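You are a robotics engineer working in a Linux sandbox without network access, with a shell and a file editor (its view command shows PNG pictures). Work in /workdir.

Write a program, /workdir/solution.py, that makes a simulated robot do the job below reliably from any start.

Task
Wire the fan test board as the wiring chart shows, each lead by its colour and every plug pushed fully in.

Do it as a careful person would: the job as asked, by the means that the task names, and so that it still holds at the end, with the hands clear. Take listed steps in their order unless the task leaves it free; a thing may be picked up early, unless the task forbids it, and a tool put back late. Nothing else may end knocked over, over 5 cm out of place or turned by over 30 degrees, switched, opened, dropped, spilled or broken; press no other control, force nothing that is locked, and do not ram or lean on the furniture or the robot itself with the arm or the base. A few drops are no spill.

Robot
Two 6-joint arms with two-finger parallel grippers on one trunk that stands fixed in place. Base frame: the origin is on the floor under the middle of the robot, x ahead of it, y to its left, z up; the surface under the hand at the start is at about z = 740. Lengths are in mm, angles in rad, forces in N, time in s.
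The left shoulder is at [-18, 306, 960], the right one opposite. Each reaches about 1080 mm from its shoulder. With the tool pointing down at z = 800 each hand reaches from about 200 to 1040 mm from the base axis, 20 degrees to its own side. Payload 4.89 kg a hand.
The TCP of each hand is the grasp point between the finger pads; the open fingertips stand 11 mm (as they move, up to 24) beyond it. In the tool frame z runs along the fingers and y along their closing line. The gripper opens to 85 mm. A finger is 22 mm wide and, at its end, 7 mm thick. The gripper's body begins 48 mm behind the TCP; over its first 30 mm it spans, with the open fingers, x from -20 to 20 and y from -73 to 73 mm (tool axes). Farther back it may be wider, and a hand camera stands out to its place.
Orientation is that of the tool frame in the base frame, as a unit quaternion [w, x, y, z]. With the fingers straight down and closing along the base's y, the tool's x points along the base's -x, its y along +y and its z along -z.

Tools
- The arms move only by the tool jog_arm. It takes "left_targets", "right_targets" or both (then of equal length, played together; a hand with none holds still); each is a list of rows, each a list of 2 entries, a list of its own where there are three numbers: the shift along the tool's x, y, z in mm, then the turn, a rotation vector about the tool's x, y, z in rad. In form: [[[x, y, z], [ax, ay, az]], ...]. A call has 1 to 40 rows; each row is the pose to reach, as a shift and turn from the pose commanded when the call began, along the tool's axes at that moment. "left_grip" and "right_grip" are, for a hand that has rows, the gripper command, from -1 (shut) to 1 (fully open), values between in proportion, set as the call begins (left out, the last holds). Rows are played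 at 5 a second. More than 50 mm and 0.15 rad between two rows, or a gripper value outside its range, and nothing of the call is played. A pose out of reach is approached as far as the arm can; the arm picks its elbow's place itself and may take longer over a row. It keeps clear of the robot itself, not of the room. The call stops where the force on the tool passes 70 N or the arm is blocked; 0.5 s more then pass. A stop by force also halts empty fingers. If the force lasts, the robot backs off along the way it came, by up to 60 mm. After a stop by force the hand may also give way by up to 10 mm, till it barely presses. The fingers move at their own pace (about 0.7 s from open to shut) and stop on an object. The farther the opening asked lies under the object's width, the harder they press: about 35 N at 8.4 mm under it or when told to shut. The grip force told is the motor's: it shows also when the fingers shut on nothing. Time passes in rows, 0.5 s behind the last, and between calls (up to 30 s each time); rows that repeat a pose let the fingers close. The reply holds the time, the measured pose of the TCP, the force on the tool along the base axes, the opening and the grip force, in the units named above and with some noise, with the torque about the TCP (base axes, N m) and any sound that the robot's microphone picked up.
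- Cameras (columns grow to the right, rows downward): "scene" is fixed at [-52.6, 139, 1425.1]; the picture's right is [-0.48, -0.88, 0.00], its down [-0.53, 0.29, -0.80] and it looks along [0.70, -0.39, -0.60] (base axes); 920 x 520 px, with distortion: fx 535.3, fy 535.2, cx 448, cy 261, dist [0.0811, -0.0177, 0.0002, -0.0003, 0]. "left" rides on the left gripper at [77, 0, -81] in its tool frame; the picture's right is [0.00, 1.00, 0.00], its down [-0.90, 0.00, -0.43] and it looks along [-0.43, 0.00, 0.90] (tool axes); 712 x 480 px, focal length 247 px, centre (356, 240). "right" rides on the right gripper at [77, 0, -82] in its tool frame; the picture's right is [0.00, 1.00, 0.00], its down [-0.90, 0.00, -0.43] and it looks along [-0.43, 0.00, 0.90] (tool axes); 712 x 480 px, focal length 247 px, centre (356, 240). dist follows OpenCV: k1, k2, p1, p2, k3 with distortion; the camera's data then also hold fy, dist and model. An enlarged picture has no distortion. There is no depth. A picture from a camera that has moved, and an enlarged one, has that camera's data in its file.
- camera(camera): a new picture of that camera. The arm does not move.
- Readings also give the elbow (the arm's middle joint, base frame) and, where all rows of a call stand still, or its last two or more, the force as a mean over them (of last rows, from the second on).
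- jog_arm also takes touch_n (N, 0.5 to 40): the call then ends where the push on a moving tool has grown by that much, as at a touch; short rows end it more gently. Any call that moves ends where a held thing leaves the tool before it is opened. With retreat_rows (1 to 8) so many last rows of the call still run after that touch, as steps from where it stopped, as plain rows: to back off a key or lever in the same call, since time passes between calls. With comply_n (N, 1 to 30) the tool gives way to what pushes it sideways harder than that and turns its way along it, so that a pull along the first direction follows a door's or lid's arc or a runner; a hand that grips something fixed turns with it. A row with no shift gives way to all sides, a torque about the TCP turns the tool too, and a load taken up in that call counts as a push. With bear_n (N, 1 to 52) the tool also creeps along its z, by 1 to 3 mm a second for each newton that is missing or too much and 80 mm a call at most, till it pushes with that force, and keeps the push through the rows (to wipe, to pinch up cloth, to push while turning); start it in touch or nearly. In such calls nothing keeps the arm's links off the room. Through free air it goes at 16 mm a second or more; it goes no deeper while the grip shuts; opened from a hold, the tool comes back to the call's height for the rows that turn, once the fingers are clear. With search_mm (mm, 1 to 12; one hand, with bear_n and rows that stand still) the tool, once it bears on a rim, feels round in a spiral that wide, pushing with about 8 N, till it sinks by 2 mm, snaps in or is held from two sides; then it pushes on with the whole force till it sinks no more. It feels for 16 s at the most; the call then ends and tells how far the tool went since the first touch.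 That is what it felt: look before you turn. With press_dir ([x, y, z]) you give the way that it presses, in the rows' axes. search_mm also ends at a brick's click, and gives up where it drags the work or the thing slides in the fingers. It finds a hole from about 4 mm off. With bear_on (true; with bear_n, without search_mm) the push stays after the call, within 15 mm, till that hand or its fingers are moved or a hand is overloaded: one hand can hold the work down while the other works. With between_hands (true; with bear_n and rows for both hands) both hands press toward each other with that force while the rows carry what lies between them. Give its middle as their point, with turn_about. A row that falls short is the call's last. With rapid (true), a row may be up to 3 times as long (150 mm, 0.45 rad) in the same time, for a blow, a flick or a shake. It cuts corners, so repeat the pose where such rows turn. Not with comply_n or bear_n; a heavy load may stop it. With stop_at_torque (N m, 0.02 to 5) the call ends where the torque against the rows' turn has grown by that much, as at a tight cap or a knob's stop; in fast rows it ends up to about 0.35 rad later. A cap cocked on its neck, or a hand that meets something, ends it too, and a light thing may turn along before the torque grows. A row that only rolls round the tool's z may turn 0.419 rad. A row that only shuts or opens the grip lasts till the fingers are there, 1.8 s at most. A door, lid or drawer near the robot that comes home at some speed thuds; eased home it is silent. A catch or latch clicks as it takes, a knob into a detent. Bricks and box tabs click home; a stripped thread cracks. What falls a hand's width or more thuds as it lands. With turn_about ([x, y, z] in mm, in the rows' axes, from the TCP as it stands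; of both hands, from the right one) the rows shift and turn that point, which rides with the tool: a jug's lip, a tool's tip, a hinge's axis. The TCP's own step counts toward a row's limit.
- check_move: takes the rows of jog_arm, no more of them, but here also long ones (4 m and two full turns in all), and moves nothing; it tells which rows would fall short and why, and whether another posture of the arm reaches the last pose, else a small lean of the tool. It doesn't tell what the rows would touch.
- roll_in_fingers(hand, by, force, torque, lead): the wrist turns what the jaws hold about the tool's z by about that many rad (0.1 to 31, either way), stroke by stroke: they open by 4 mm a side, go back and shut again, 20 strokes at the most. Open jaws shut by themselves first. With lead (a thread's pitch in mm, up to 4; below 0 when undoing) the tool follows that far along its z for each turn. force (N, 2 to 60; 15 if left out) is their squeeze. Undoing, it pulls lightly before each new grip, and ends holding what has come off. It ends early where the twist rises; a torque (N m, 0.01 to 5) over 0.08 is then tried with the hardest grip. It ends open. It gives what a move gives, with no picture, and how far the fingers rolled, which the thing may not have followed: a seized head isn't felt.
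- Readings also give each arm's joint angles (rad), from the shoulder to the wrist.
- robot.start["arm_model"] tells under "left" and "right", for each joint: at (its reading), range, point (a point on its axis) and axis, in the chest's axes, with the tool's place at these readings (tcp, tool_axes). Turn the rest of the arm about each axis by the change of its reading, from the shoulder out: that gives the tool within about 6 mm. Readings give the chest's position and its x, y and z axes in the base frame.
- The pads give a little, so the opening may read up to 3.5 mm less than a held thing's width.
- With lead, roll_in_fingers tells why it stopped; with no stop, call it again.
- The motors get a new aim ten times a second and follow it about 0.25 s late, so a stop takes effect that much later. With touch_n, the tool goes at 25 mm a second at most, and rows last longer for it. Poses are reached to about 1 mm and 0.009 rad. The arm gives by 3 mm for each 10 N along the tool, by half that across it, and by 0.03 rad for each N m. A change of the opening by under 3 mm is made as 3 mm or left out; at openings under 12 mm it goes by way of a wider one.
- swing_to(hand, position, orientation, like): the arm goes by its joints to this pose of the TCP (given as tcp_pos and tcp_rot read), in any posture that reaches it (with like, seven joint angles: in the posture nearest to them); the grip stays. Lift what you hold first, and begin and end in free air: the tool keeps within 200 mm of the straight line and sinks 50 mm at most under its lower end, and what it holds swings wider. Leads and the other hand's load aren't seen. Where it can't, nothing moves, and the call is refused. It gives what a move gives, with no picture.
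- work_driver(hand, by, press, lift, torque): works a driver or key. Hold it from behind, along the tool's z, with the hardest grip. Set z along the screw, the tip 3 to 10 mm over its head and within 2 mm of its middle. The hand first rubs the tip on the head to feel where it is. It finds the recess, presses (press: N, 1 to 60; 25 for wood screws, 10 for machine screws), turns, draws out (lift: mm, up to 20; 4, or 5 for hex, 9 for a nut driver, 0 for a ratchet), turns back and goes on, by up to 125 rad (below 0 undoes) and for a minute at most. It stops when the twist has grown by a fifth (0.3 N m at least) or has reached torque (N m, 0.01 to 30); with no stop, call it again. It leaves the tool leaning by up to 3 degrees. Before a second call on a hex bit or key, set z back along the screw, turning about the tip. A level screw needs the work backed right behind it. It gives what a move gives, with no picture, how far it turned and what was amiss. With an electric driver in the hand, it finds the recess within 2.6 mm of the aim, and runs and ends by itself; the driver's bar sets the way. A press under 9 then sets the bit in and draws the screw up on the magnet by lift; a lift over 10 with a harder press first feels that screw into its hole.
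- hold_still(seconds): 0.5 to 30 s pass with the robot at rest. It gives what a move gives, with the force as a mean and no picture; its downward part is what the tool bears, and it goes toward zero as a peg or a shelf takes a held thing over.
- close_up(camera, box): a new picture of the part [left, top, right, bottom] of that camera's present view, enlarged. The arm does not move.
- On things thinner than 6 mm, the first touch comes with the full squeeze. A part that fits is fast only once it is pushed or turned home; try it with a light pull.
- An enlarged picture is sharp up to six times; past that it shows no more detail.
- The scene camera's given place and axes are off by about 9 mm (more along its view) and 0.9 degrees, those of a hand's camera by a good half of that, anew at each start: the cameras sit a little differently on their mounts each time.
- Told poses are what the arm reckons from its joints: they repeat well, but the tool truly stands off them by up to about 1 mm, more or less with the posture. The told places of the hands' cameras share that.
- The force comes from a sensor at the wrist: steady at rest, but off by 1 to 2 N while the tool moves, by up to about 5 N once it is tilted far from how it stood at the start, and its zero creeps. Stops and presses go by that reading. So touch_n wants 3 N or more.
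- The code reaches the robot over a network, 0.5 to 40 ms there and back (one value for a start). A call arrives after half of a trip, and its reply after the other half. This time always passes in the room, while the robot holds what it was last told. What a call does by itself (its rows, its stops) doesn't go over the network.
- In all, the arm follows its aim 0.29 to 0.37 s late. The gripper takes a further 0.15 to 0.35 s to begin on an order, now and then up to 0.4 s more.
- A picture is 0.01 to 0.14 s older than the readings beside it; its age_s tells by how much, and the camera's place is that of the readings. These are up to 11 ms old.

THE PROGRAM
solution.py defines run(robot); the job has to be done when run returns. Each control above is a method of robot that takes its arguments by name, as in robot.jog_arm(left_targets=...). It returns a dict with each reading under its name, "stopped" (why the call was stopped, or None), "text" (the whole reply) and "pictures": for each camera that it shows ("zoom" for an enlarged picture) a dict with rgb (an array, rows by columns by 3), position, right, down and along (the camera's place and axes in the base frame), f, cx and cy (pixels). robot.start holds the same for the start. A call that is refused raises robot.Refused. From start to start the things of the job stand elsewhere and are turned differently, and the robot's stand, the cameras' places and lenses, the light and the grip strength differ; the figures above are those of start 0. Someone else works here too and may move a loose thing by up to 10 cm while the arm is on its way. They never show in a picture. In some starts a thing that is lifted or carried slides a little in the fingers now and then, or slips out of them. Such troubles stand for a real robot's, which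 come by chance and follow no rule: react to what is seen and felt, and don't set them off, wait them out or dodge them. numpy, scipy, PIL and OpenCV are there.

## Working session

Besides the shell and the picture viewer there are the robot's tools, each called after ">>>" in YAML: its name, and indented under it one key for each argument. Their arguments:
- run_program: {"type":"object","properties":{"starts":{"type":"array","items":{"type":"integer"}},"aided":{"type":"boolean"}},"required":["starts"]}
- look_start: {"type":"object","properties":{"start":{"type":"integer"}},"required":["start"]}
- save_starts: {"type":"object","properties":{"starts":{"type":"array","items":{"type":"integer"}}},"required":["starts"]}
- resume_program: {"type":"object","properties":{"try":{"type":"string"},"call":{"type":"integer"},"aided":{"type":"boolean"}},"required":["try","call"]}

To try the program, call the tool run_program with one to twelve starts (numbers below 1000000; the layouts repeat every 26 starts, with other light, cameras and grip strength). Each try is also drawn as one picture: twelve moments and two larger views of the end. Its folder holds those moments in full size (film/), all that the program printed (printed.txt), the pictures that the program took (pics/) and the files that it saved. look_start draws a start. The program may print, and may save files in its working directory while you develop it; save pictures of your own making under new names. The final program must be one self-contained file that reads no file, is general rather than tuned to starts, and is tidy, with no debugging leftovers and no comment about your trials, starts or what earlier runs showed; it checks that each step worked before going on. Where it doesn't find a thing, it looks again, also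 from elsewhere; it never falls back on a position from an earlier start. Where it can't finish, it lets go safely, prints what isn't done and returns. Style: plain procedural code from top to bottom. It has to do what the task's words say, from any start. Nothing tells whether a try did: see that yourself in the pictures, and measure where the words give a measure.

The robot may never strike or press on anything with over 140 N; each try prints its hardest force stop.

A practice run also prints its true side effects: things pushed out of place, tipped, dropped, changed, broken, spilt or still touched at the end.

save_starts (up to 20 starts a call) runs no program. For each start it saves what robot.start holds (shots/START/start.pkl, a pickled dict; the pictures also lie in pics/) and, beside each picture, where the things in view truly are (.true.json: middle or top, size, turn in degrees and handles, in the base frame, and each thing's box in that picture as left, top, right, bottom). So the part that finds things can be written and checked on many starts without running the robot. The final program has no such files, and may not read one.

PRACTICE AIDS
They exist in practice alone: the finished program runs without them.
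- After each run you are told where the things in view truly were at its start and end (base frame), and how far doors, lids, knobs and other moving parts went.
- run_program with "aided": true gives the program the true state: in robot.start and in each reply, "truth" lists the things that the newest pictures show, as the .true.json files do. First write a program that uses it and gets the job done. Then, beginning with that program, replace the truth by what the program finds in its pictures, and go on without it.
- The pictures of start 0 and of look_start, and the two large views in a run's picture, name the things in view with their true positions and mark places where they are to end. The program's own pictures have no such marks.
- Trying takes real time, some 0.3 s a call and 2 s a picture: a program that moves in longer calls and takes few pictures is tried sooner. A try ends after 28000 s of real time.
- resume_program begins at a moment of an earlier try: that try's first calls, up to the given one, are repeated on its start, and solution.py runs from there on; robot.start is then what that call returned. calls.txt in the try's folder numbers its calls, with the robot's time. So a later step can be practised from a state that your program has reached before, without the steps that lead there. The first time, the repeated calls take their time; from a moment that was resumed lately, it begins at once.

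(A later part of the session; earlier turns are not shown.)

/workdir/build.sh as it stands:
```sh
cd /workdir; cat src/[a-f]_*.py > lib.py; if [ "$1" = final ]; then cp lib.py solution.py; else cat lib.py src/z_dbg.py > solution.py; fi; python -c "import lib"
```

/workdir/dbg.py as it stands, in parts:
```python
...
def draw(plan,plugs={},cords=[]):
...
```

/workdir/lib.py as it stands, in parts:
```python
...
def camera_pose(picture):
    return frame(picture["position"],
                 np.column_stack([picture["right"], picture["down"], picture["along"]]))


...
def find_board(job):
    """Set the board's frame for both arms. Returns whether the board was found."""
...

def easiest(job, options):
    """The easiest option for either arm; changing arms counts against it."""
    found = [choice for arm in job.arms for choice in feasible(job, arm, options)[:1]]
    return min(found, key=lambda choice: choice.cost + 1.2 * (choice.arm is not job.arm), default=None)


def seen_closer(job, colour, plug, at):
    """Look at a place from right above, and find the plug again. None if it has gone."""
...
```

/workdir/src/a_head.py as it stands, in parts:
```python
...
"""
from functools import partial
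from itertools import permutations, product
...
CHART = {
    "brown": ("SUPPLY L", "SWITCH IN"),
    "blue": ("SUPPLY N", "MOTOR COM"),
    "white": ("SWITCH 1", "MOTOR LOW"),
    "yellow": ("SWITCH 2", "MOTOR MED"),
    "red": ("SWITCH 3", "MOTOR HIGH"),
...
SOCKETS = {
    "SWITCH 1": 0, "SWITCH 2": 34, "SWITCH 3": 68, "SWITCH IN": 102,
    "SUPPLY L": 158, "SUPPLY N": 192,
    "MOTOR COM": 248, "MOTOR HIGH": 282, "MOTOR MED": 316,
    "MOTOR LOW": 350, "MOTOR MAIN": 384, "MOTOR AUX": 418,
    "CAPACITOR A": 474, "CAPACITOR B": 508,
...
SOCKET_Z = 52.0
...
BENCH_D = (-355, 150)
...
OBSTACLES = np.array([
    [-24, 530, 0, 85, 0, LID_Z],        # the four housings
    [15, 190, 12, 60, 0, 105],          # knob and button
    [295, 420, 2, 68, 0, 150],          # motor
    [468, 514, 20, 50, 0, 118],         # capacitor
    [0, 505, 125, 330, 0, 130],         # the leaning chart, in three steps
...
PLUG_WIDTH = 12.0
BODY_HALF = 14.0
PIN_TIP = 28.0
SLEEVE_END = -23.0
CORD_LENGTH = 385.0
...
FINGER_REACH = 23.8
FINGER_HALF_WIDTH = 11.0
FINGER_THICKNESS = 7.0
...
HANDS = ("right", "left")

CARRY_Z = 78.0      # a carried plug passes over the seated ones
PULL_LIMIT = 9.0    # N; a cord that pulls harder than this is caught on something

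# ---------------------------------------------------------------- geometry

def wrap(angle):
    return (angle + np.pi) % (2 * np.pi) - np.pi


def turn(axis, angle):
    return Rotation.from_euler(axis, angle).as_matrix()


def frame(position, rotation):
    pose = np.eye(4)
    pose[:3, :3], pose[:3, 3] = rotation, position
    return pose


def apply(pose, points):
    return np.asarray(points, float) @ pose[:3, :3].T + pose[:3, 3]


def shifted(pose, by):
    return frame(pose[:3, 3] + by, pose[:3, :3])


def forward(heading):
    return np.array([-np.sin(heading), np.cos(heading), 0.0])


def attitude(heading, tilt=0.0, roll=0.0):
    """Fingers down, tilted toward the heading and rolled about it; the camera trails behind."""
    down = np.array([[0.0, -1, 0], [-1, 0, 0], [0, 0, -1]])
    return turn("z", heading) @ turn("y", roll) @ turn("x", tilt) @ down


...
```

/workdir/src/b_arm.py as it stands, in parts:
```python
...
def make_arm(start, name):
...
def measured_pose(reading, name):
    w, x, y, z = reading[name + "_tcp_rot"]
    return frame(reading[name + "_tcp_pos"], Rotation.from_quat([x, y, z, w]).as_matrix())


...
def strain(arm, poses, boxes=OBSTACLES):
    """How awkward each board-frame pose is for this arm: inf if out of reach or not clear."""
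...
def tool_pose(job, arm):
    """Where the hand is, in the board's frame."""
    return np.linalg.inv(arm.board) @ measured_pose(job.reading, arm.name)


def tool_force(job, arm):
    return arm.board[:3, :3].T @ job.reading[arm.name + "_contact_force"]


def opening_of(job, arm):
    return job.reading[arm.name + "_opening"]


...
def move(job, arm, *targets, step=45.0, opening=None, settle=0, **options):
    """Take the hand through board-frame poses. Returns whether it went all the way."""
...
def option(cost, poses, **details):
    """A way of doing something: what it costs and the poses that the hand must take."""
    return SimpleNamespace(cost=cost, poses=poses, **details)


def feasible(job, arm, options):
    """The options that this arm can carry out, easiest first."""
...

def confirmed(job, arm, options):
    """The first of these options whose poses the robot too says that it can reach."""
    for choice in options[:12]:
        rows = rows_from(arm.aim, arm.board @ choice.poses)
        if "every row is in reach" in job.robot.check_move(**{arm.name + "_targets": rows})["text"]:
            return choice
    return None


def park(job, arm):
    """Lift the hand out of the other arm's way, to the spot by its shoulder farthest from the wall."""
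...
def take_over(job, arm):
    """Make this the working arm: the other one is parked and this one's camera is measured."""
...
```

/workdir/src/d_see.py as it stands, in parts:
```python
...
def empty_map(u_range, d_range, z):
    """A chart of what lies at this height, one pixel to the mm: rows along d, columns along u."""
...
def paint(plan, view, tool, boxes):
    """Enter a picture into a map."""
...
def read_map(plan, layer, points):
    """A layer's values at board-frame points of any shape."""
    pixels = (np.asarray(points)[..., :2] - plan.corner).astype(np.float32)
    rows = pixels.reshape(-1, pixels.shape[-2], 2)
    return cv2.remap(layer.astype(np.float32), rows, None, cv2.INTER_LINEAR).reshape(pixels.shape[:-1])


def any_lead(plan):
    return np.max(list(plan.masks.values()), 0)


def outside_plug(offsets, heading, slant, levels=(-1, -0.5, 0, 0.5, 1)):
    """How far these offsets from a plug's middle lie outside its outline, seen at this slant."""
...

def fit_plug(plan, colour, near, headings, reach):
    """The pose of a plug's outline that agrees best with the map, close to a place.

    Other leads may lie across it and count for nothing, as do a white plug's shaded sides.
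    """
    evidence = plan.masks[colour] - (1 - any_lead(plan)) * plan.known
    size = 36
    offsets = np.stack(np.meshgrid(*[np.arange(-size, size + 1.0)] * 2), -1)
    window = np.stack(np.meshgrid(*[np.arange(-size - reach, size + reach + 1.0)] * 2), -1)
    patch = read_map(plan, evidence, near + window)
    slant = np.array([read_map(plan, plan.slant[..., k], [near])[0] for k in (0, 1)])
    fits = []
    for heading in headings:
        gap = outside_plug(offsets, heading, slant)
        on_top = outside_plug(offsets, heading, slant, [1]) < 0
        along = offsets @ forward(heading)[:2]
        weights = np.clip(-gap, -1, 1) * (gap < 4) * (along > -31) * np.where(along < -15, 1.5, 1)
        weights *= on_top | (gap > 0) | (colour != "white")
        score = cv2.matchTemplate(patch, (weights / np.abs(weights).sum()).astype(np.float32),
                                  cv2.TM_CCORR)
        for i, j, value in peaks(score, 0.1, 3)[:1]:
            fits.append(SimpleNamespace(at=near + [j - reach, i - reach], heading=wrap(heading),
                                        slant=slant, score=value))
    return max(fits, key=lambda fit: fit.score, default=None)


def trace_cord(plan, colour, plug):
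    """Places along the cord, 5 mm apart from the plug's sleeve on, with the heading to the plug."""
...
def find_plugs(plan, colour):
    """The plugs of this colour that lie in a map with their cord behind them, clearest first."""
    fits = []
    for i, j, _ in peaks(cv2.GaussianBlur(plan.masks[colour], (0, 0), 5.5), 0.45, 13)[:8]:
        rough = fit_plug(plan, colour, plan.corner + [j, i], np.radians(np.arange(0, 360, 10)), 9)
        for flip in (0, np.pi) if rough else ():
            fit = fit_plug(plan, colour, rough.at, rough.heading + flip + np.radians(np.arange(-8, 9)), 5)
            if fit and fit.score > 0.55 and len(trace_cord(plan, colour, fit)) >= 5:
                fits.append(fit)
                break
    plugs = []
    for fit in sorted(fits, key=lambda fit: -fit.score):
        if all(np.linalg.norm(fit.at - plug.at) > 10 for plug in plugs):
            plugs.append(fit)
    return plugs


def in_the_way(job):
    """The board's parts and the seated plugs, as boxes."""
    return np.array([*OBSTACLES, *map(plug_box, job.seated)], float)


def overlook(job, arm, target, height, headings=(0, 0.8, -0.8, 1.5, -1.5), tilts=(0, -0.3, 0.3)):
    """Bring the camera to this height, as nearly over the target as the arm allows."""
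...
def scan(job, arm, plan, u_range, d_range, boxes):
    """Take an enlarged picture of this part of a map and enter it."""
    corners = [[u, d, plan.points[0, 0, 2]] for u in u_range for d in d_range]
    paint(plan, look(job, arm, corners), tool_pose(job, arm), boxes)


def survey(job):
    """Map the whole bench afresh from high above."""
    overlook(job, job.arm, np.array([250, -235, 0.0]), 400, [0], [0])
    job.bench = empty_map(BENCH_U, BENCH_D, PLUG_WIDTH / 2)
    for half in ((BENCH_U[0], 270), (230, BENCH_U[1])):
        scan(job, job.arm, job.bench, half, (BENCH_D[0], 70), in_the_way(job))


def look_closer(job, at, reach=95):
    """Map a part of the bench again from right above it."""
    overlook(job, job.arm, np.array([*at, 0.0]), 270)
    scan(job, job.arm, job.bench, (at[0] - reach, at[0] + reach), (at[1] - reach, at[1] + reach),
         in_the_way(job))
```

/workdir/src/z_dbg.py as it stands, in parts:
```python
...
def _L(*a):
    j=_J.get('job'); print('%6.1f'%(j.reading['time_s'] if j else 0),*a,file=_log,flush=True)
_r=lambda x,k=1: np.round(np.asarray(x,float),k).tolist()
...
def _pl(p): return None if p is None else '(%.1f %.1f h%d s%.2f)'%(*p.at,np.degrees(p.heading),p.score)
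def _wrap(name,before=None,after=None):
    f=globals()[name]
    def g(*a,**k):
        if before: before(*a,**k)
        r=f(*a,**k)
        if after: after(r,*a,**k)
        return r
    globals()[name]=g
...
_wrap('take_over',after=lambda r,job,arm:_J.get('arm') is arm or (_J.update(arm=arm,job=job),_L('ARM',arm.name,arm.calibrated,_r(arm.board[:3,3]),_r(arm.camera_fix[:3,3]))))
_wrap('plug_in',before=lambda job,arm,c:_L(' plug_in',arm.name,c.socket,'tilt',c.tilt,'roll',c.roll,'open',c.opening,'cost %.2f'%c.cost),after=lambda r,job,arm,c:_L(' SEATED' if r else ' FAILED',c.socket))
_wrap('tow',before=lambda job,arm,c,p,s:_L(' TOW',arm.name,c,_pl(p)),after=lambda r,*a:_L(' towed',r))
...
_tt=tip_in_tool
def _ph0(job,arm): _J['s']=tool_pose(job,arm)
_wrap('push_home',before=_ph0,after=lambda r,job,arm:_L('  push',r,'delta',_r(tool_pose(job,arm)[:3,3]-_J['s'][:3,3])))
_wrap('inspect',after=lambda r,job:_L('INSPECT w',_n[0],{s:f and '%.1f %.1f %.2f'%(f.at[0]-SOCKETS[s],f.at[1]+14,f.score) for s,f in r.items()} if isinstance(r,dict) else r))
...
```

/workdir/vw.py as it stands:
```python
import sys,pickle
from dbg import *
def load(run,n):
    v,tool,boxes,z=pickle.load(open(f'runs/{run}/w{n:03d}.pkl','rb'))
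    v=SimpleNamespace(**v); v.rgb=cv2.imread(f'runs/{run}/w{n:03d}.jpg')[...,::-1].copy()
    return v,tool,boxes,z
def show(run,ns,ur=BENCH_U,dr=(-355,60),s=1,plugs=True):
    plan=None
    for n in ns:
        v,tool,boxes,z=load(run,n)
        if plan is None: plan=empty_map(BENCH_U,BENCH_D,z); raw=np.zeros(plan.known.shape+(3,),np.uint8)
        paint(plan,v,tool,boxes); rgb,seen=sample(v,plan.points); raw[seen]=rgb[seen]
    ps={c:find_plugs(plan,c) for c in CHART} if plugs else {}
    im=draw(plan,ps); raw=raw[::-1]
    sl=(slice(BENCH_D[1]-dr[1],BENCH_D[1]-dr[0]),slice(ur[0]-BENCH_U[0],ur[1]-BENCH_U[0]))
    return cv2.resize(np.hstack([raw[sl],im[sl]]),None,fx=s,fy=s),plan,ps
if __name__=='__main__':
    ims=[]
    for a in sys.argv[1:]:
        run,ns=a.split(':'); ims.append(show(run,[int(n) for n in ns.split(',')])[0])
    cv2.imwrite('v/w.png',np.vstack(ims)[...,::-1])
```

View /workdir/v/m.png

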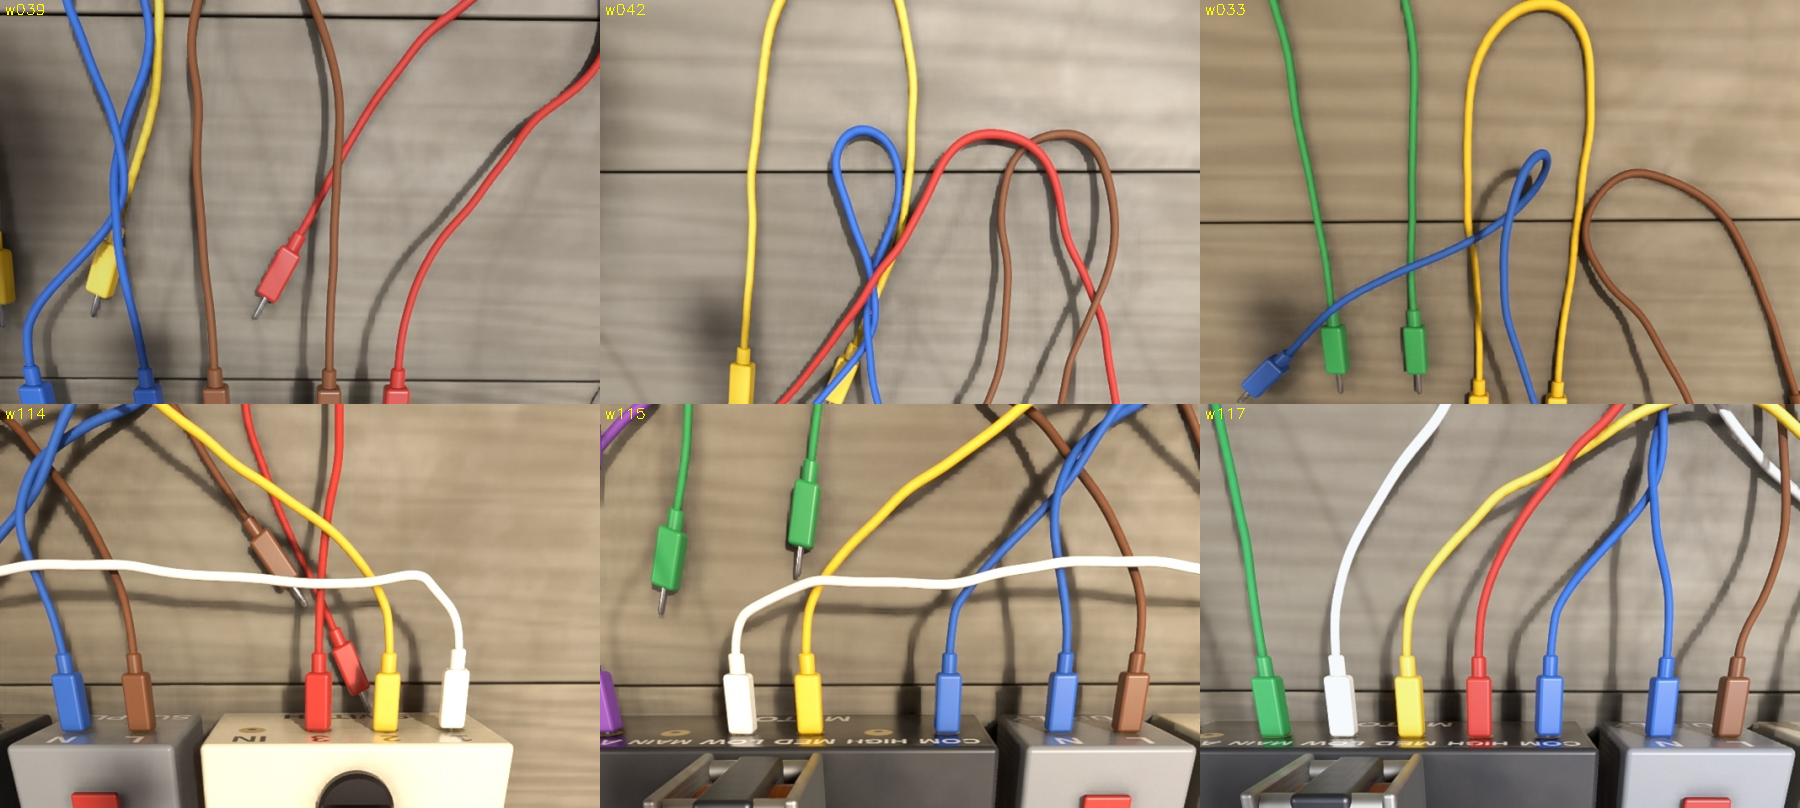

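```bash
cd /workdir && cat > src/e_act.py <<'E'
# ---------------------------------------------------------------- taking hold

def hand_at(corner, heading, tilt, height):
    """The pose that has the fingers' lowest corner over this place, at this height."""
    rotation = attitude(heading, tilt)
    lowest = [np.copysign(FINGER_HALF_WIDTH, tilt), 0, FINGER_REACH]
    return frame(np.array([*corner, height]) - rotation @ lowest, rotation)


def footprint(pose, opening):
    """Places on the bench that the open fingers come down on, or have between them."""
    half = opening / 2 + FINGER_THICKNESS + 1
    x, y = np.meshgrid(np.arange(-13, 14.0), np.arange(-half, half + 0.1))
    end = apply(pose, np.stack([x, y, np.full_like(x, FINGER_REACH)], -1))
    return (end - pose[:3, 2] * np.maximum(8 - end[..., 2:], 0) / -pose[2, 2])[..., :2]


def backed_off(pose, by):
    return shifted(pose, -by * pose[:3, 2])


def come_down(job, arm, pose, opening):
    """Lower the open fingers to a pose by the bench. Returns whether nothing was under them."""
    if not move(job, arm, shifted(pose, [0, 0, 90]), backed_off(pose, 35), opening=opening, settle=1):
        return False
    if move(job, arm, pose, step=5, touch_n=3.5):
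        return True
    here = tool_pose(job, arm)
    move(job, arm, shifted(here, [0, 0, 1]))
    return here[2, 3] - pose[2, 3] < 4.5


def shut(job, arm):
    """Shut the fingers. Returns the width of what they hold."""
    move(job, arm, opening=0, settle=3)
    return opening_of(job, arm)


def let_go(job, arm, opening=20):
    """Open the fingers a little and draw the hand back along them."""
    move(job, arm, opening=opening, settle=2)
    move(job, arm, backed_off(tool_pose(job, arm), 60), step=25)


def set_down(job, arm, level):
    """Lower the hand to this level, or till something touches, and leave what it holds there."""
    here = tool_pose(job, arm)
    move(job, arm, shifted(here, [0, 0, level - here[2, 3]]), step=5, touch_n=4)
    let_go(job, arm)


# ---------------------------------------------------------------- plugging in

def plug_clutter(plan, colour, plug, places):
    """The area of other leads, in square mm, that lies on these places round a plug."""
    others = np.max([read_map(plan, plan.masks[name], places) for name in CHART if name != colour], 0)
    apart = outside_plug(places - plug.at, plug.heading, plug.slant) > 2.5
    return (others + apart * read_map(plan, plan.masks[colour], places)).sum()


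def plug_grip(at, heading, tilt=0.35, back=13.5):
    return hand_at(at - back * forward(heading)[:2], heading, tilt, 1.0)


def tip_in_tool(grip, at, heading):
    """Where the pin's tip is in the tool's frame once the fingers have centred the plug."""
    tip = [*(at + PIN_TIP * forward(heading)[:2]), PLUG_WIDTH / 2]
    return apply(np.linalg.inv(grip), tip) * [1, 0, 1]


def pin_at(place, tip, tilt, roll):
    """The pose that has a held plug pointing at the board, with its tip at this place."""
    rotation = attitude(0, tilt, roll)
    return frame(place - rotation @ tip, rotation)


def carry_poses(grip, tip, socket, tilt, roll):
    """The hand's way from the grip, over the seated plugs, to just before the socket."""
    u = SOCKETS[socket]
    start = apply(grip, tip)
    places = [[u + np.clip(start[0] - u, -40, 40), -40, CARRY_Z],
              [u, -PIN_GAP - 2, CARRY_Z - 8], [u, -PIN_GAP, SOCKET_Z]]
    out = min(-75 - grip[1, 3], 0)
    return [shifted(grip, [0, 0, 18]), shifted(grip, [0, out, CARRY_Z - start[2]]),
            *(pin_at(place, tip, tilt, roll) for place in places)]


def grip_options(plan, colour, plug, socket):
    """Ways to take this plug to this socket without catching another lead."""
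    options = []
    for tilt, back, opening in product((0.35, 0.22, 0.5), (13.5, 17, 11), (24, 18)):
        grip = plug_grip(plug.at, plug.heading, tilt, back)
        caught = plug_clutter(plan, colour, plug, footprint(grip, opening))
        for roll in ROLLS if caught < 20 else ():
            way = carry_poses(grip, tip_in_tool(grip, plug.at, plug.heading), socket, tilt, roll)
            poses = [backed_off(grip, 35), grip, *way[1:], shifted(way[-1], [0, PIN_GAP + PIN_LENGTH, 0])]
            cost = caught / 20 + abs(tilt - 0.35) + abs(back - 13.5) / 20 + 0.2 * (opening < 24)
            options.append(option(cost + abs(roll), poses, plug=plug, socket=socket, grip=grip,
                                  tilt=tilt, roll=roll, opening=opening))
    return options


def press(job, arm, by):
    """Aim this much farther into the board. Returns how far the hand really went."""
    before = tool_pose(job, arm)[1, 3]
    move(job, arm, shifted(np.linalg.inv(arm.board) @ arm.aim, [0, by, 0]), step=4, settle=1)
    return tool_pose(job, arm)[1, 3] - before


def ease_off(job, arm):
    move(job, arm, tool_pose(job, arm))


def press_till_snap(job, arm):
    """Push the held plug on, step by step. Returns whether it snapped home."""
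    for _ in range(10):
        if job.snapped or -tool_force(job, arm)[1] > PUSH_LIMIT or opening_of(job, arm) < 6:
            break
        press(job, arm, 4)
    ease_off(job, arm)
    return job.snapped


def push_home(job, arm):
    """Bring the held plug into the socket before it, feeling for the hole if it meets the rim."""
    job.snapped = False
    start = tool_pose(job, arm)
    move(job, arm, shifted(start, [0, PIN_GAP + PIN_LENGTH + 4, 0]), step=3, touch_n=4)
    blocked = not job.snapped and press(job, arm, 8) < 2.5
    if blocked and tool_pose(job, arm)[1, 3] - start[1, 3] < PIN_GAP + 7:
        ease_off(job, arm)
        move(job, arm, settle=9, bear_n=12, search_mm=6, press_dir=tool_pose(job, arm)[1, :3].tolist())
        arm.aim = measured_pose(job.reading, arm.name)
        if "sank" not in job.reading["text"]:
            return job.snapped
    return press_till_snap(job, arm)


def plug_in(job, arm, choice):
    """Pick a plug up and push it into its socket, else lay it back. Returns whether it is seated."""
    if not come_down(job, arm, choice.grip, choice.opening) or abs(shut(job, arm) - PLUG_WIDTH) > 1.5:
        let_go(job, arm, choice.opening)
        return False
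    grip = tool_pose(job, arm)
    tip = tip_in_tool(grip, choice.plug.at, choice.plug.heading)
    way = carry_poses(grip, tip, choice.socket, choice.tilt, choice.roll)
    if move(job, arm, *way, step=10, touch_n=PULL_LIMIT):
        if push_home(job, arm):
            let_go(job, arm)
            return True
        move(job, arm, way[-1], step=5)
    if opening_of(job, arm) > 2:
        here = tool_pose(job, arm)
        raised = shifted(here, [0, min(way[-3][1, 3] - here[1, 3], 0), way[1][2, 3] - here[2, 3]])
        move(job, arm, raised, way[1], step=10, touch_n=PULL_LIMIT)
        set_down(job, arm, grip[2, 3] + 1)
    else:
        let_go(job, arm)
    return False


def seat_options(socket, out=0.0):
    """The hand's poses on a plug that stands so far out of this socket, and once it is home."""
    options = []
    for tilt, roll in product((0.35, 0.22, 0.5), ROLLS):
        tip = tip_in_tool(plug_grip(np.zeros(2), 0, tilt), np.zeros(2), 0)
        home = pin_at([SOCKETS[socket], PIN_LENGTH, SOCKET_Z], tip, tilt, roll)
        options.append(option(abs(tilt - 0.35) + abs(roll), [shifted(home, [0, -out, 0]), home]))
    return options


def press_again(job, socket, out):
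    """Take hold of a plug that stands out of its socket and push it home."""
    choice = easiest(job, seat_options(socket, out))
    if choice is None:
        return False
    take_over(job, choice.arm)
    job.snapped = False
    if come_down(job, job.arm, choice.poses[0], 20) and abs(shut(job, job.arm) - PLUG_WIDTH) < 5:
        press_till_snap(job, job.arm)
    let_go(job, job.arm)
    return job.snapped


# ---------------------------------------------------------------- drawing a lead by its cord

def seats_of(job, colour):
    """Where this lead's cord leaves its seated plugs."""
    return [np.array([SOCKETS[socket], SLEEVE_END - BODY_HALF])
            for socket in CHART[colour] if socket in job.seated]


def other_leads(plan, colour):
    return np.max([mask for name, mask in plan.masks.items() if name != colour], 0)


def pinch_options(job, colour, plugs):
    """Ways to pinch the cord: by its middle if both ends are loose, else close behind the plug."""
    plan = job.bench
    others = other_leads(plan, colour)
    wanted = CORD_LENGTH / 2 if len(plugs) == 2 else 15
    options = []
    for plug in plugs:
        cord = trace_cord(plan, colour, plug)
        for k in range(2, len(cord), 2):
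            at, heading = cord[k]
            if at[1] < BENCH_D[0] + 10 or 5 * k > CORD_LENGTH * 0.6:
                break
            stretch = np.array([place for place, _ in cord[max(k - 7, 0):k + 8]]) - plan.corner
            own = cv2.polylines(np.zeros_like(others), [stretch.round().astype(np.int32)], False, 1, 11)
            clutter = np.maximum(others, plan.masks[colour] * (1 - own))
            at = at - 4 * slant_at(plan, at)
            for flip, skew, tilt in product((0, np.pi), (0, 0.6, -0.6), (0.1, 0.4, -0.4, -0.7, -0.95)):
                way = heading + flip + skew
                corner = at - np.sign(tilt) * (2 + 8 * (abs(tilt) < 0.2)) * forward(way)[:2]
                pose = hand_at(corner, way, tilt, -1.0)
                opening = 24 if skew else 18
                caught = read_map(plan, clutter, footprint(pose, opening)).sum()
                cost = caught / 15 + abs(5 * k - wanted) / 100 + 0.6 * abs(tilt) + abs(skew)
                options.append(option(cost + 0.1 * abs(wrap(way)), [backed_off(pose, 35), pose],
                                      at=at, length=5 * k + 5, opening=opening))
    return options


def trail(plug, start, ends):
    """Where a plug ends, and its heading, if its cord is drawn from one place to each of the ends."""
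    length = np.linalg.norm(plug.at - start) * 1.05
    at = np.tile(plug.at, (len(ends), 1))
    for part in np.linspace(0.05, 1, 20):
        hand = start + part * (ends - start)
        gap = at - hand
        at = hand + gap * np.minimum(1, length / (np.linalg.norm(gap, axis=1, keepdims=True) + 1e-6))
    return at, np.arctan2(-gap[:, 0], gap[:, 1])


def haul_options(job, colour, plugs, pinch, arms):
    """Ways to draw a pinched cord so that its plugs end in the open, where these arms reach them."""
    plan = job.bench
    room = cv2.distanceTransform((other_leads(plan, colour) < 0.5).astype(np.uint8), cv2.DIST_L2, 3)
    ends = np.array([pinch.at + distance * forward(way)[:2] for distance in range(30, 330, 25)
                     for way in np.radians(np.arange(0, 360, 15))])
    allowed = (ends > [-150, -460]).all(1) & (ends < [650, -80]).all(1)
    for seat in seats_of(job, colour):
        allowed &= np.linalg.norm(ends - seat, axis=1) < CORD_LENGTH - pinch.length - 25
    ends = ends[allowed]
    if not len(ends):
        return []
    costs = np.linalg.norm(ends - pinch.at, axis=1) / 400
    middle = np.mean([SOCKETS[socket] for socket in CHART[colour]])
    spins = 0
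    for plug in plugs:
        spots, headings = trail(plug, pinch.at, ends)
        grips = [plug_grip(spot, heading) for spot, heading in zip(spots, headings)]
        reach = np.min([strain(arm, grips, in_the_way(job)) for arm in arms], 0)
        beside = np.array([[0, 0], [-12, 0], [12, 0], [0, -40]])
        crowding = np.maximum(26 - read_map(plan, room, spots[:, None] + beside), 0).mean(1)
        costs += (np.minimum(reach, 3) + crowding / 12 + 0.3 * np.abs(headings)
                  + np.clip(spots[:, 1] - OPEN_D + 25, 0, 150) / 35 + np.maximum(-275 - spots[:, 1], 0) / 10
                  + np.abs(spots[:, 0] - middle) / 600
                  + 3 * (np.linalg.norm(spots - plug.at, axis=1) < 20)) / len(plugs)
        gap = plug.at - pinch.at
        spins = spins + wrap(headings - np.arctan2(-gap[0], gap[1])) / len(plugs)
    options = []
    for k, part in product(np.argsort(costs)[:60], (1, 0.5, 0)):
        spin = turn("z", part * spins[k])
        moved = frame([*ends[k], 0] - spin @ [*pinch.at, 0], spin) @ pinch.poses[1]
        options.append(option(pinch.cost + costs[k] + 0.3 * (1 - part) * abs(spins[k]),
                              [*pinch.poses, shifted(moved, [0, 0, 20]), shifted(moved, [0, 0, 4])],
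                              opening=pinch.opening))
    return options


def spread_out(pinches):
    """The best few pinches that differ in their place or in the hand's attitude."""
    kept = []
    for pinch in pinches:
        if len(kept) < 4 and all(np.linalg.norm(pinch.poses[0][:3, 3] - other.poses[0][:3, 3]) > 30
                                 for other in kept):
            kept.append(pinch)
    return kept


def draw_out(job, colour, plugs):
    """Draw a lead's loose plugs by the cord into the open, clear of the other leads and in reach."""
    pinch = easiest(job, pinch_options(job, colour, plugs))
    if pinch is None:
        return
    take_over(job, pinch.arm)
    arm = job.arm
    places = np.array([pinch.at, *(plug.at for plug in plugs)])
    look_closer(job, (places.min(0) + places.max(0)) / 2, np.ptp(places, axis=0).max() / 2 + 50)
    plugs = find_plugs(job.bench, colour)[:len(plugs)]
    takers = [taker for taker in job.arms
              if all(feasible(job, taker, seat_options(socket)) for socket in open_sockets(job, colour))]
    options = [haul for pinch in spread_out(feasible(job, arm, pinch_options(job, colour, plugs)))
               for haul in haul_options(job, colour, plugs, pinch, takers or job.arms)]
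    haul = confirmed(job, arm, feasible(job, arm, options))
    if haul is None:
        return
    _, pinching, lifted, laid = haul.poses
    if come_down(job, arm, pinching, haul.opening) and 0.3 < shut(job, arm) < 8:
        move(job, arm, shifted(tool_pose(job, arm), [0, 0, 18]), lifted, step=10, touch_n=PULL_LIMIT)
        set_down(job, arm, laid[2, 3] + 2)
    else:
        let_go(job, arm)


E
cat > src/f_run.py <<'E'
# ---------------------------------------------------------------- the job

def open_sockets(job, colour):
    return sorted((socket for socket in CHART[colour] if socket not in job.seated), key=SOCKETS.get)


def span(colour):
    return sorted(SOCKETS[socket] for socket in CHART[colour])


def encloses_others(colour):
    first, last = span(colour)
    return any(first < u < last for u in SOCKETS.values())


def check_row(job, sockets):
    """Look down on these sockets: note which hold their plug, and push home any that stands out."""
    colours = {socket: colour for colour in CHART for socket in CHART[colour]}
    plan = empty_map((-70, 580), (-130, 30), SOCKET_Z)
    standing_out = {}
    for first, last in ((-20, 175), (175, 365), (365, 530)):
        group = [socket for socket in sockets if first < SOCKETS[socket] < last]
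        if group:
            overlook(job, job.arm, np.array([(first + last) / 2, -40, SOCKET_Z]), 330, [0], [0])
            scan(job, job.arm, plan, (first - 30, last + 30), (-110, 10), OBSTACLES)
        for socket in group:
            out = plug_stands_out(plan, colours[socket], socket)
            job.seated.discard(socket)
            if out is not None and out < 3:
                job.seated.add(socket)
            elif out is not None:
                standing_out[socket] = out
    for socket, out in standing_out.items():
        if press_again(job, socket, out):
            job.seated.add(socket)


def loose_plugs(job, colour):
    """The lead's loose plugs. If any is missing from the map, it is looked for from elsewhere."""
    def missing():
        return len(find_plugs(job.bench, colour)) < len(open_sockets(job, colour))

    places = [(u, -90) for u in span(colour)] + [(-100, -20), (610, -20), (250, -130), (0, -250),
                                                 (250, -260), (520, -250)]
    for at in places:
        if not missing():
            break
        look_closer(job, at, 150)
    if missing():
        check_row(job, open_sockets(job, colour))
    return find_plugs(job.bench, colour)[:len(open_sockets(job, colour))]


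def plugging_options(job, colour, plugs):
    """Ways to seat one of these plugs.

    The two ends stay uncrossed, and the one goes first that opens the cord's loop on its way:
    that leaves the other end lying where it is.
    """
    sockets = open_sockets(job, colour)
    plugs = sorted(plugs, key=lambda plug: plug.at[0])
    options = []
    for (rank, plug), socket in product(enumerate(plugs), sockets):
        extra = 0
        if len(plugs) == 2:
            opened = (SOCKETS[socket] - plugs[1 - rank].at[0]) * (1 if rank else -1)
            extra = 1.5 * (socket != sockets[rank]) + abs(opened - 210) / 100
        for choice in grip_options(job.bench, colour, plug, socket):
            choice.cost += extra
            options.append(choice)
    return options


def advance(job, colour):
    """Seat one plug of this lead, or else draw the lead to where it can be picked up."""
    plugs = loose_plugs(job, colour)
    choice = easiest(job, plugging_options(job, colour, plugs))
    if choice:
        take_over(job, choice.arm)
        look_closer(job, choice.plug.at - 25 * forward(choice.plug.heading)[:2])
        plugs = find_plugs(job.bench, colour)[:len(plugs)]
        plug = next((plug for plug in plugs if np.linalg.norm(plug.at - choice.plug.at) < 25), None)
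        if plug is None:
            return
        options = grip_options(job.bench, colour, plug, choice.socket)
        choice = confirmed(job, job.arm, feasible(job, job.arm, options))
    if choice is None:
        draw_out(job, colour, plugs)
    elif plug_in(job, job.arm, choice):
        job.seated.add(choice.socket)


def make_room(job, colour):
    """Draw back one lead that this lead's loop would cover. Returns whether there was one.

    A lead that will span others is itself drawn back, so that it is laid over their loops
    from outside and not dragged under them.
    """
    first, last = span(colour)
    for other in reversed(WORK_ORDER):
        if len(open_sockets(job, other)) < 2 or job.drawn_back[other] >= 2:
            continue
        plugs = find_plugs(job.bench, other)[:2]
        near = [plug.at[0] for plug in plugs if plug.at[1] > OPEN_D]
        if (near and encloses_others(colour) if other == colour
                else any(first - 45 < u < last + 45 for u in near)):
            job.drawn_back[other] += 1
            draw_out(job, other, plugs)
            return True
    return False


def wire(job, colour):
    for _ in range(9):
        if not open_sockets(job, colour):
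            return
        survey(job)
        if not make_room(job, colour):
            advance(job, colour)


def run(robot):
    job = SimpleNamespace(robot=robot, reading=robot.start, snapped=False, arm=None, seated=set(),
                          bench=None, drawn_back=dict.fromkeys(CHART, 0),
                          arms=[make_arm(robot.start, name) for name in HANDS])
    if not find_board(job):
        print("Not done: the test board was not found, so no lead is wired.")
        return
    for _ in range(ROUNDS):
        for colour in WORK_ORDER:
            wire(job, colour)
        check_row(job, SOCKETS)
        if len(job.seated) == len(SOCKETS):
            break
    park(job, job.arm)
    missing = [f"{colour} in {socket}" for colour in CHART for socket in open_sockets(job, colour)]
    print("Not done: no plug " + ", ".join(missing) + "." if missing else "All 14 plugs are seated.")
E
python - <<'E'
p='/workdir/src/a_head.py'; s=open(p).read()
a=s.index('CARRY_Z =');b=s.index('\n\n\n# ---------------------------------------------------------------- geometry')
s=s[:a]+'''# Inner leads are wired first, so that no plug has to go in under a finished lead.
WORK_ORDER = ("brown", "blue", "purple", "green", "red", "yellow", "white")
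ROUNDS = 1
OPEN_D = -205.0     # the loops of seated leads end short of this line
CARRY_Z = 88.0      # a carried plug passes over the seated ones
PIN_GAP = 8.0       # between the pin and the board, before the push
ROLLS = (0, 0.15, -0.15, 0.3, -0.3)     # a plug may go in rolled, for the sake of reach
PULL_LIMIT = 9.0    # N; a cord that pulls harder than this is caught on something
PUSH_LIMIT = 46.0   # N'''+s[b:]
s=s.replace('PIN_TIP = 28.0\n','PIN_LENGTH = 14.0\nPIN_TIP = BODY_HALF + PIN_LENGTH\n')
open(p,'w').write(s)

p='/workdir/src/b_arm.py'; s=open(p).read()
s=s.replace('''def confirmed(job''','''def easiest(job, options):
    """The easiest option for either arm; changing arms counts against it."""
    found = [choice for arm in job.arms for choice in feasible(job, arm, options)[:1]]
    return min(found, key=lambda choice: choice.cost + 0.8 * (choice.arm is not job.arm), default=None)


def confirmed(job''')
open(p,'w').write(s)

p='/workdir/src/d_see.py'; s=open(p).read()
s=s.replace('''def any_lead(plan):''','''def slant_at(plan, at):
    """How far a point seems to shift in the map for each mm that it lies lower."""
    return np.array([read_map(plan, plan.slant[..., k], [at])[0] for k in (0, 1)])


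def any_lead(plan):''')
s=s.replace('''np.array([read_map(plan, plan.slant[..., k], [near])[0] for k in (0, 1)])
    fits''','''slant_at(plan, near)
    fits''')
s=s.replace('def fit_plug(plan, colour, near, headings, reach):','def fit_plug(plan, colour, near, headings, reach, front=np.inf):')
s=s.replace('''* (along > -31) * np.where(along < -15, 1.5, 1)
''','''* np.where(along < -15, 1.5, 1)
        weights *= (along > -31) & (along < front)
''')
s=s.replace('fit.score > 0.55','fit.score > 0.63')
s=s.replace('''def in_the_way(job):''','''def plug_stands_out(plan, colour, socket):
    """How far a plug of this colour stands out of the socket, by its rear end. None if there is none."""
    fit = fit_plug(plan, colour, np.array([SOCKETS[socket], -BODY_HALF - 5]), [0.0], 11, front=-2)
    if fit is None or fit.score < 0.5 or abs(fit.at[0] - SOCKETS[socket]) > 4:
        return None
    return -BODY_HALF - fit.at[1]


def in_the_way(job):''')
open(p,'w').write(s)

p='/workdir/src/z_dbg.py'; s=open(p).read()
import re
s=re.sub(r"_wrap\('seen_closer'.*\n","",s)
s=re.sub(r"_wrap\('tow'.*\n","_wrap('draw_out',before=lambda job,c,ps:_L('TOW',c,'w',_n[0],[_pl(p) for p in ps]))\n",s)
s=re.sub(r"_wrap\('inspect'.*\n","_wrap('plug_stands_out',after=lambda r,plan,c,s:_J.setdefault('ins',[]).append(r if r is None else round(r,1)))\n_wrap('check_row',after=lambda r,job,s:_L('ROW w',_n[0],_J.pop('ins',None)))\n",s)
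s=s.replace("_L(' plug_in',arm.name,c.socket,","_L(' plug_in',arm.name,_pl(c.plug),c.socket,")
s=s.replace("def _ph0(job,arm): _J['s']=tool_pose(job,arm)","""def _hand(job,arm):
    _J['h']=_J.get('h',0)+1
    z=job.robot.close_up(camera=arm.name,box=[296,260,416,340]); cv2.imwrite('h%03d.jpg'%_J['h'],z['pictures']['zoom']['rgb'][...,::-1],[1,95])
    T=measured_pose(job.reading,arm.name)
    _pk.dump((T,np.linalg.inv(T)@camera_pose(z['pictures']['zoom'])@arm.camera_fix,{k:v for k,v in z['pictures']['zoom'].items() if k!='rgb'},z.get('truth')),open('h%03d.pkl'%_J['h'],'wb'))
def _ph0(job,arm): _J['s']=tool_pose(job,arm); _J['pr']=[]; _hand(job,arm)
_wrap('press',after=lambda r,job,arm,by:_J.setdefault('pr',[]).append('%.1f/%d'%(tool_pose(job,arm)[1,3]-_J['s'][1,3]-PIN_GAP,-tool_force(job,arm)[1])) or _J.update(F=tool_force(job,arm)))""")
s=s.replace("_L('  push',r,'delta',_r(tool_pose(job,arm)[:3,3]-_J['s'][:3,3]))","_L('  push',r,'h',_J['h'],' '.join(_J['pr']),'delta',_r(tool_pose(job,arm)[:3,3]-_J['s'][:3,3]-[0,PIN_GAP,0]),'F',_r(_J.get('F',0),0))")
open(p,'w').write(s)
E
sed -i 's/^from functools import partial$//' src/a_head.py; sed -i '/^"""$/{n;/^$/d}' src/a_head.py; head -12 src/a_head.py; sh build.sh
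cat > t7.py <<'E'
from vw import *
for run,ns in (('010_start2',(114,115,116)),('010_start6',(116,117,118))):
    plan=empty_map((-70,580),(-130,30),SOCKET_Z); res=[]
    for n,(a,b) in zip(ns,((-20,175),(175,365),(365,530))):
        v,tool,boxes,z=load(run,n); paint(plan,v,tool,boxes)
        for c in CHART:
            for s in CHART[c]:
                if a<SOCKETS[s]<b:
                    f=fit_plug(plan,c,np.array([SOCKETS[s],-19.]),[0.],11,-2)
                    res.append((SOCKETS[s],f and '%.1f %.1f %.2f'%(f.at[0]-SOCKETS[s],-14-f.at[1],f.score)))
        print(np.round(v.pose[:3,3]))
    print(sorted(res)); cv2.imwrite(f'v/r{run[-1]}.png',cv2.resize(draw(plan),None,fx=2,fy=2)[...,::-1])
E
python t7.py; python mont.py v/m.png 1 1300 v/r2.png v/r6.png
```

```text
"""Wire the fan test board: seven coloured leads, fourteen banana plugs.

Lengths are in mm, angles in rad. Most of the work is done in the board's frame: its origin
lies on the bench under the socket SWITCH 1, u runs along the row of sockets, d into the
boxes and z up. A heading of 0 points at the board.
"""
from itertools import permutations, product
from types import SimpleNamespace

import cv2
import numpy as np
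from scipy.optimize import least_squares
[ 78. -58. 333.]
[270. -59. 334.]
[448. -58. 335.]
[(0, '0.9 1.1 0.99'), (34, '-0.3 -0.7 0.94'), (68, '0.2 -1.3 0.87'), (102, None), (158, '-0.3 -0.8 0.95'), (192, '-0.3 -1.2 0.93'), (248, '-1.0 -1.0 0.99'), (282, None), (316, '-0.8 -0.2 0.98'), (350, '-1.9 -0.0 0.97'), (384, None), (418, '-0.3 0.4 0.97'), (474, '-1.0 -1.0 0.99'), (508, None)]
[ 73. -50. 338.]
[266. -50. 338.]
[444. -50. 337.]
[(0, '-3.5 4.5 0.10'), (34, '-0.4 0.9 0.98'), (68, '-0.3 0.9 0.96'), (102, '-0.4 0.7 0.97'), (158, '-0.8 0.6 0.93'), (192, '-0.6 -1.6 0.93'), (248, '-1.2 -0.2 0.99'), (282, '-1.0 -0.8 0.99'), (316, '-0.7 -0.3 0.95'), (350, '-1.7 -0.1 0.99'), (384, '-0.3 -2.2 0.97'), (418, None), (474, '-0.3 -2.1 0.98'), (508, '-0.2 -3.1 0.84')]
```

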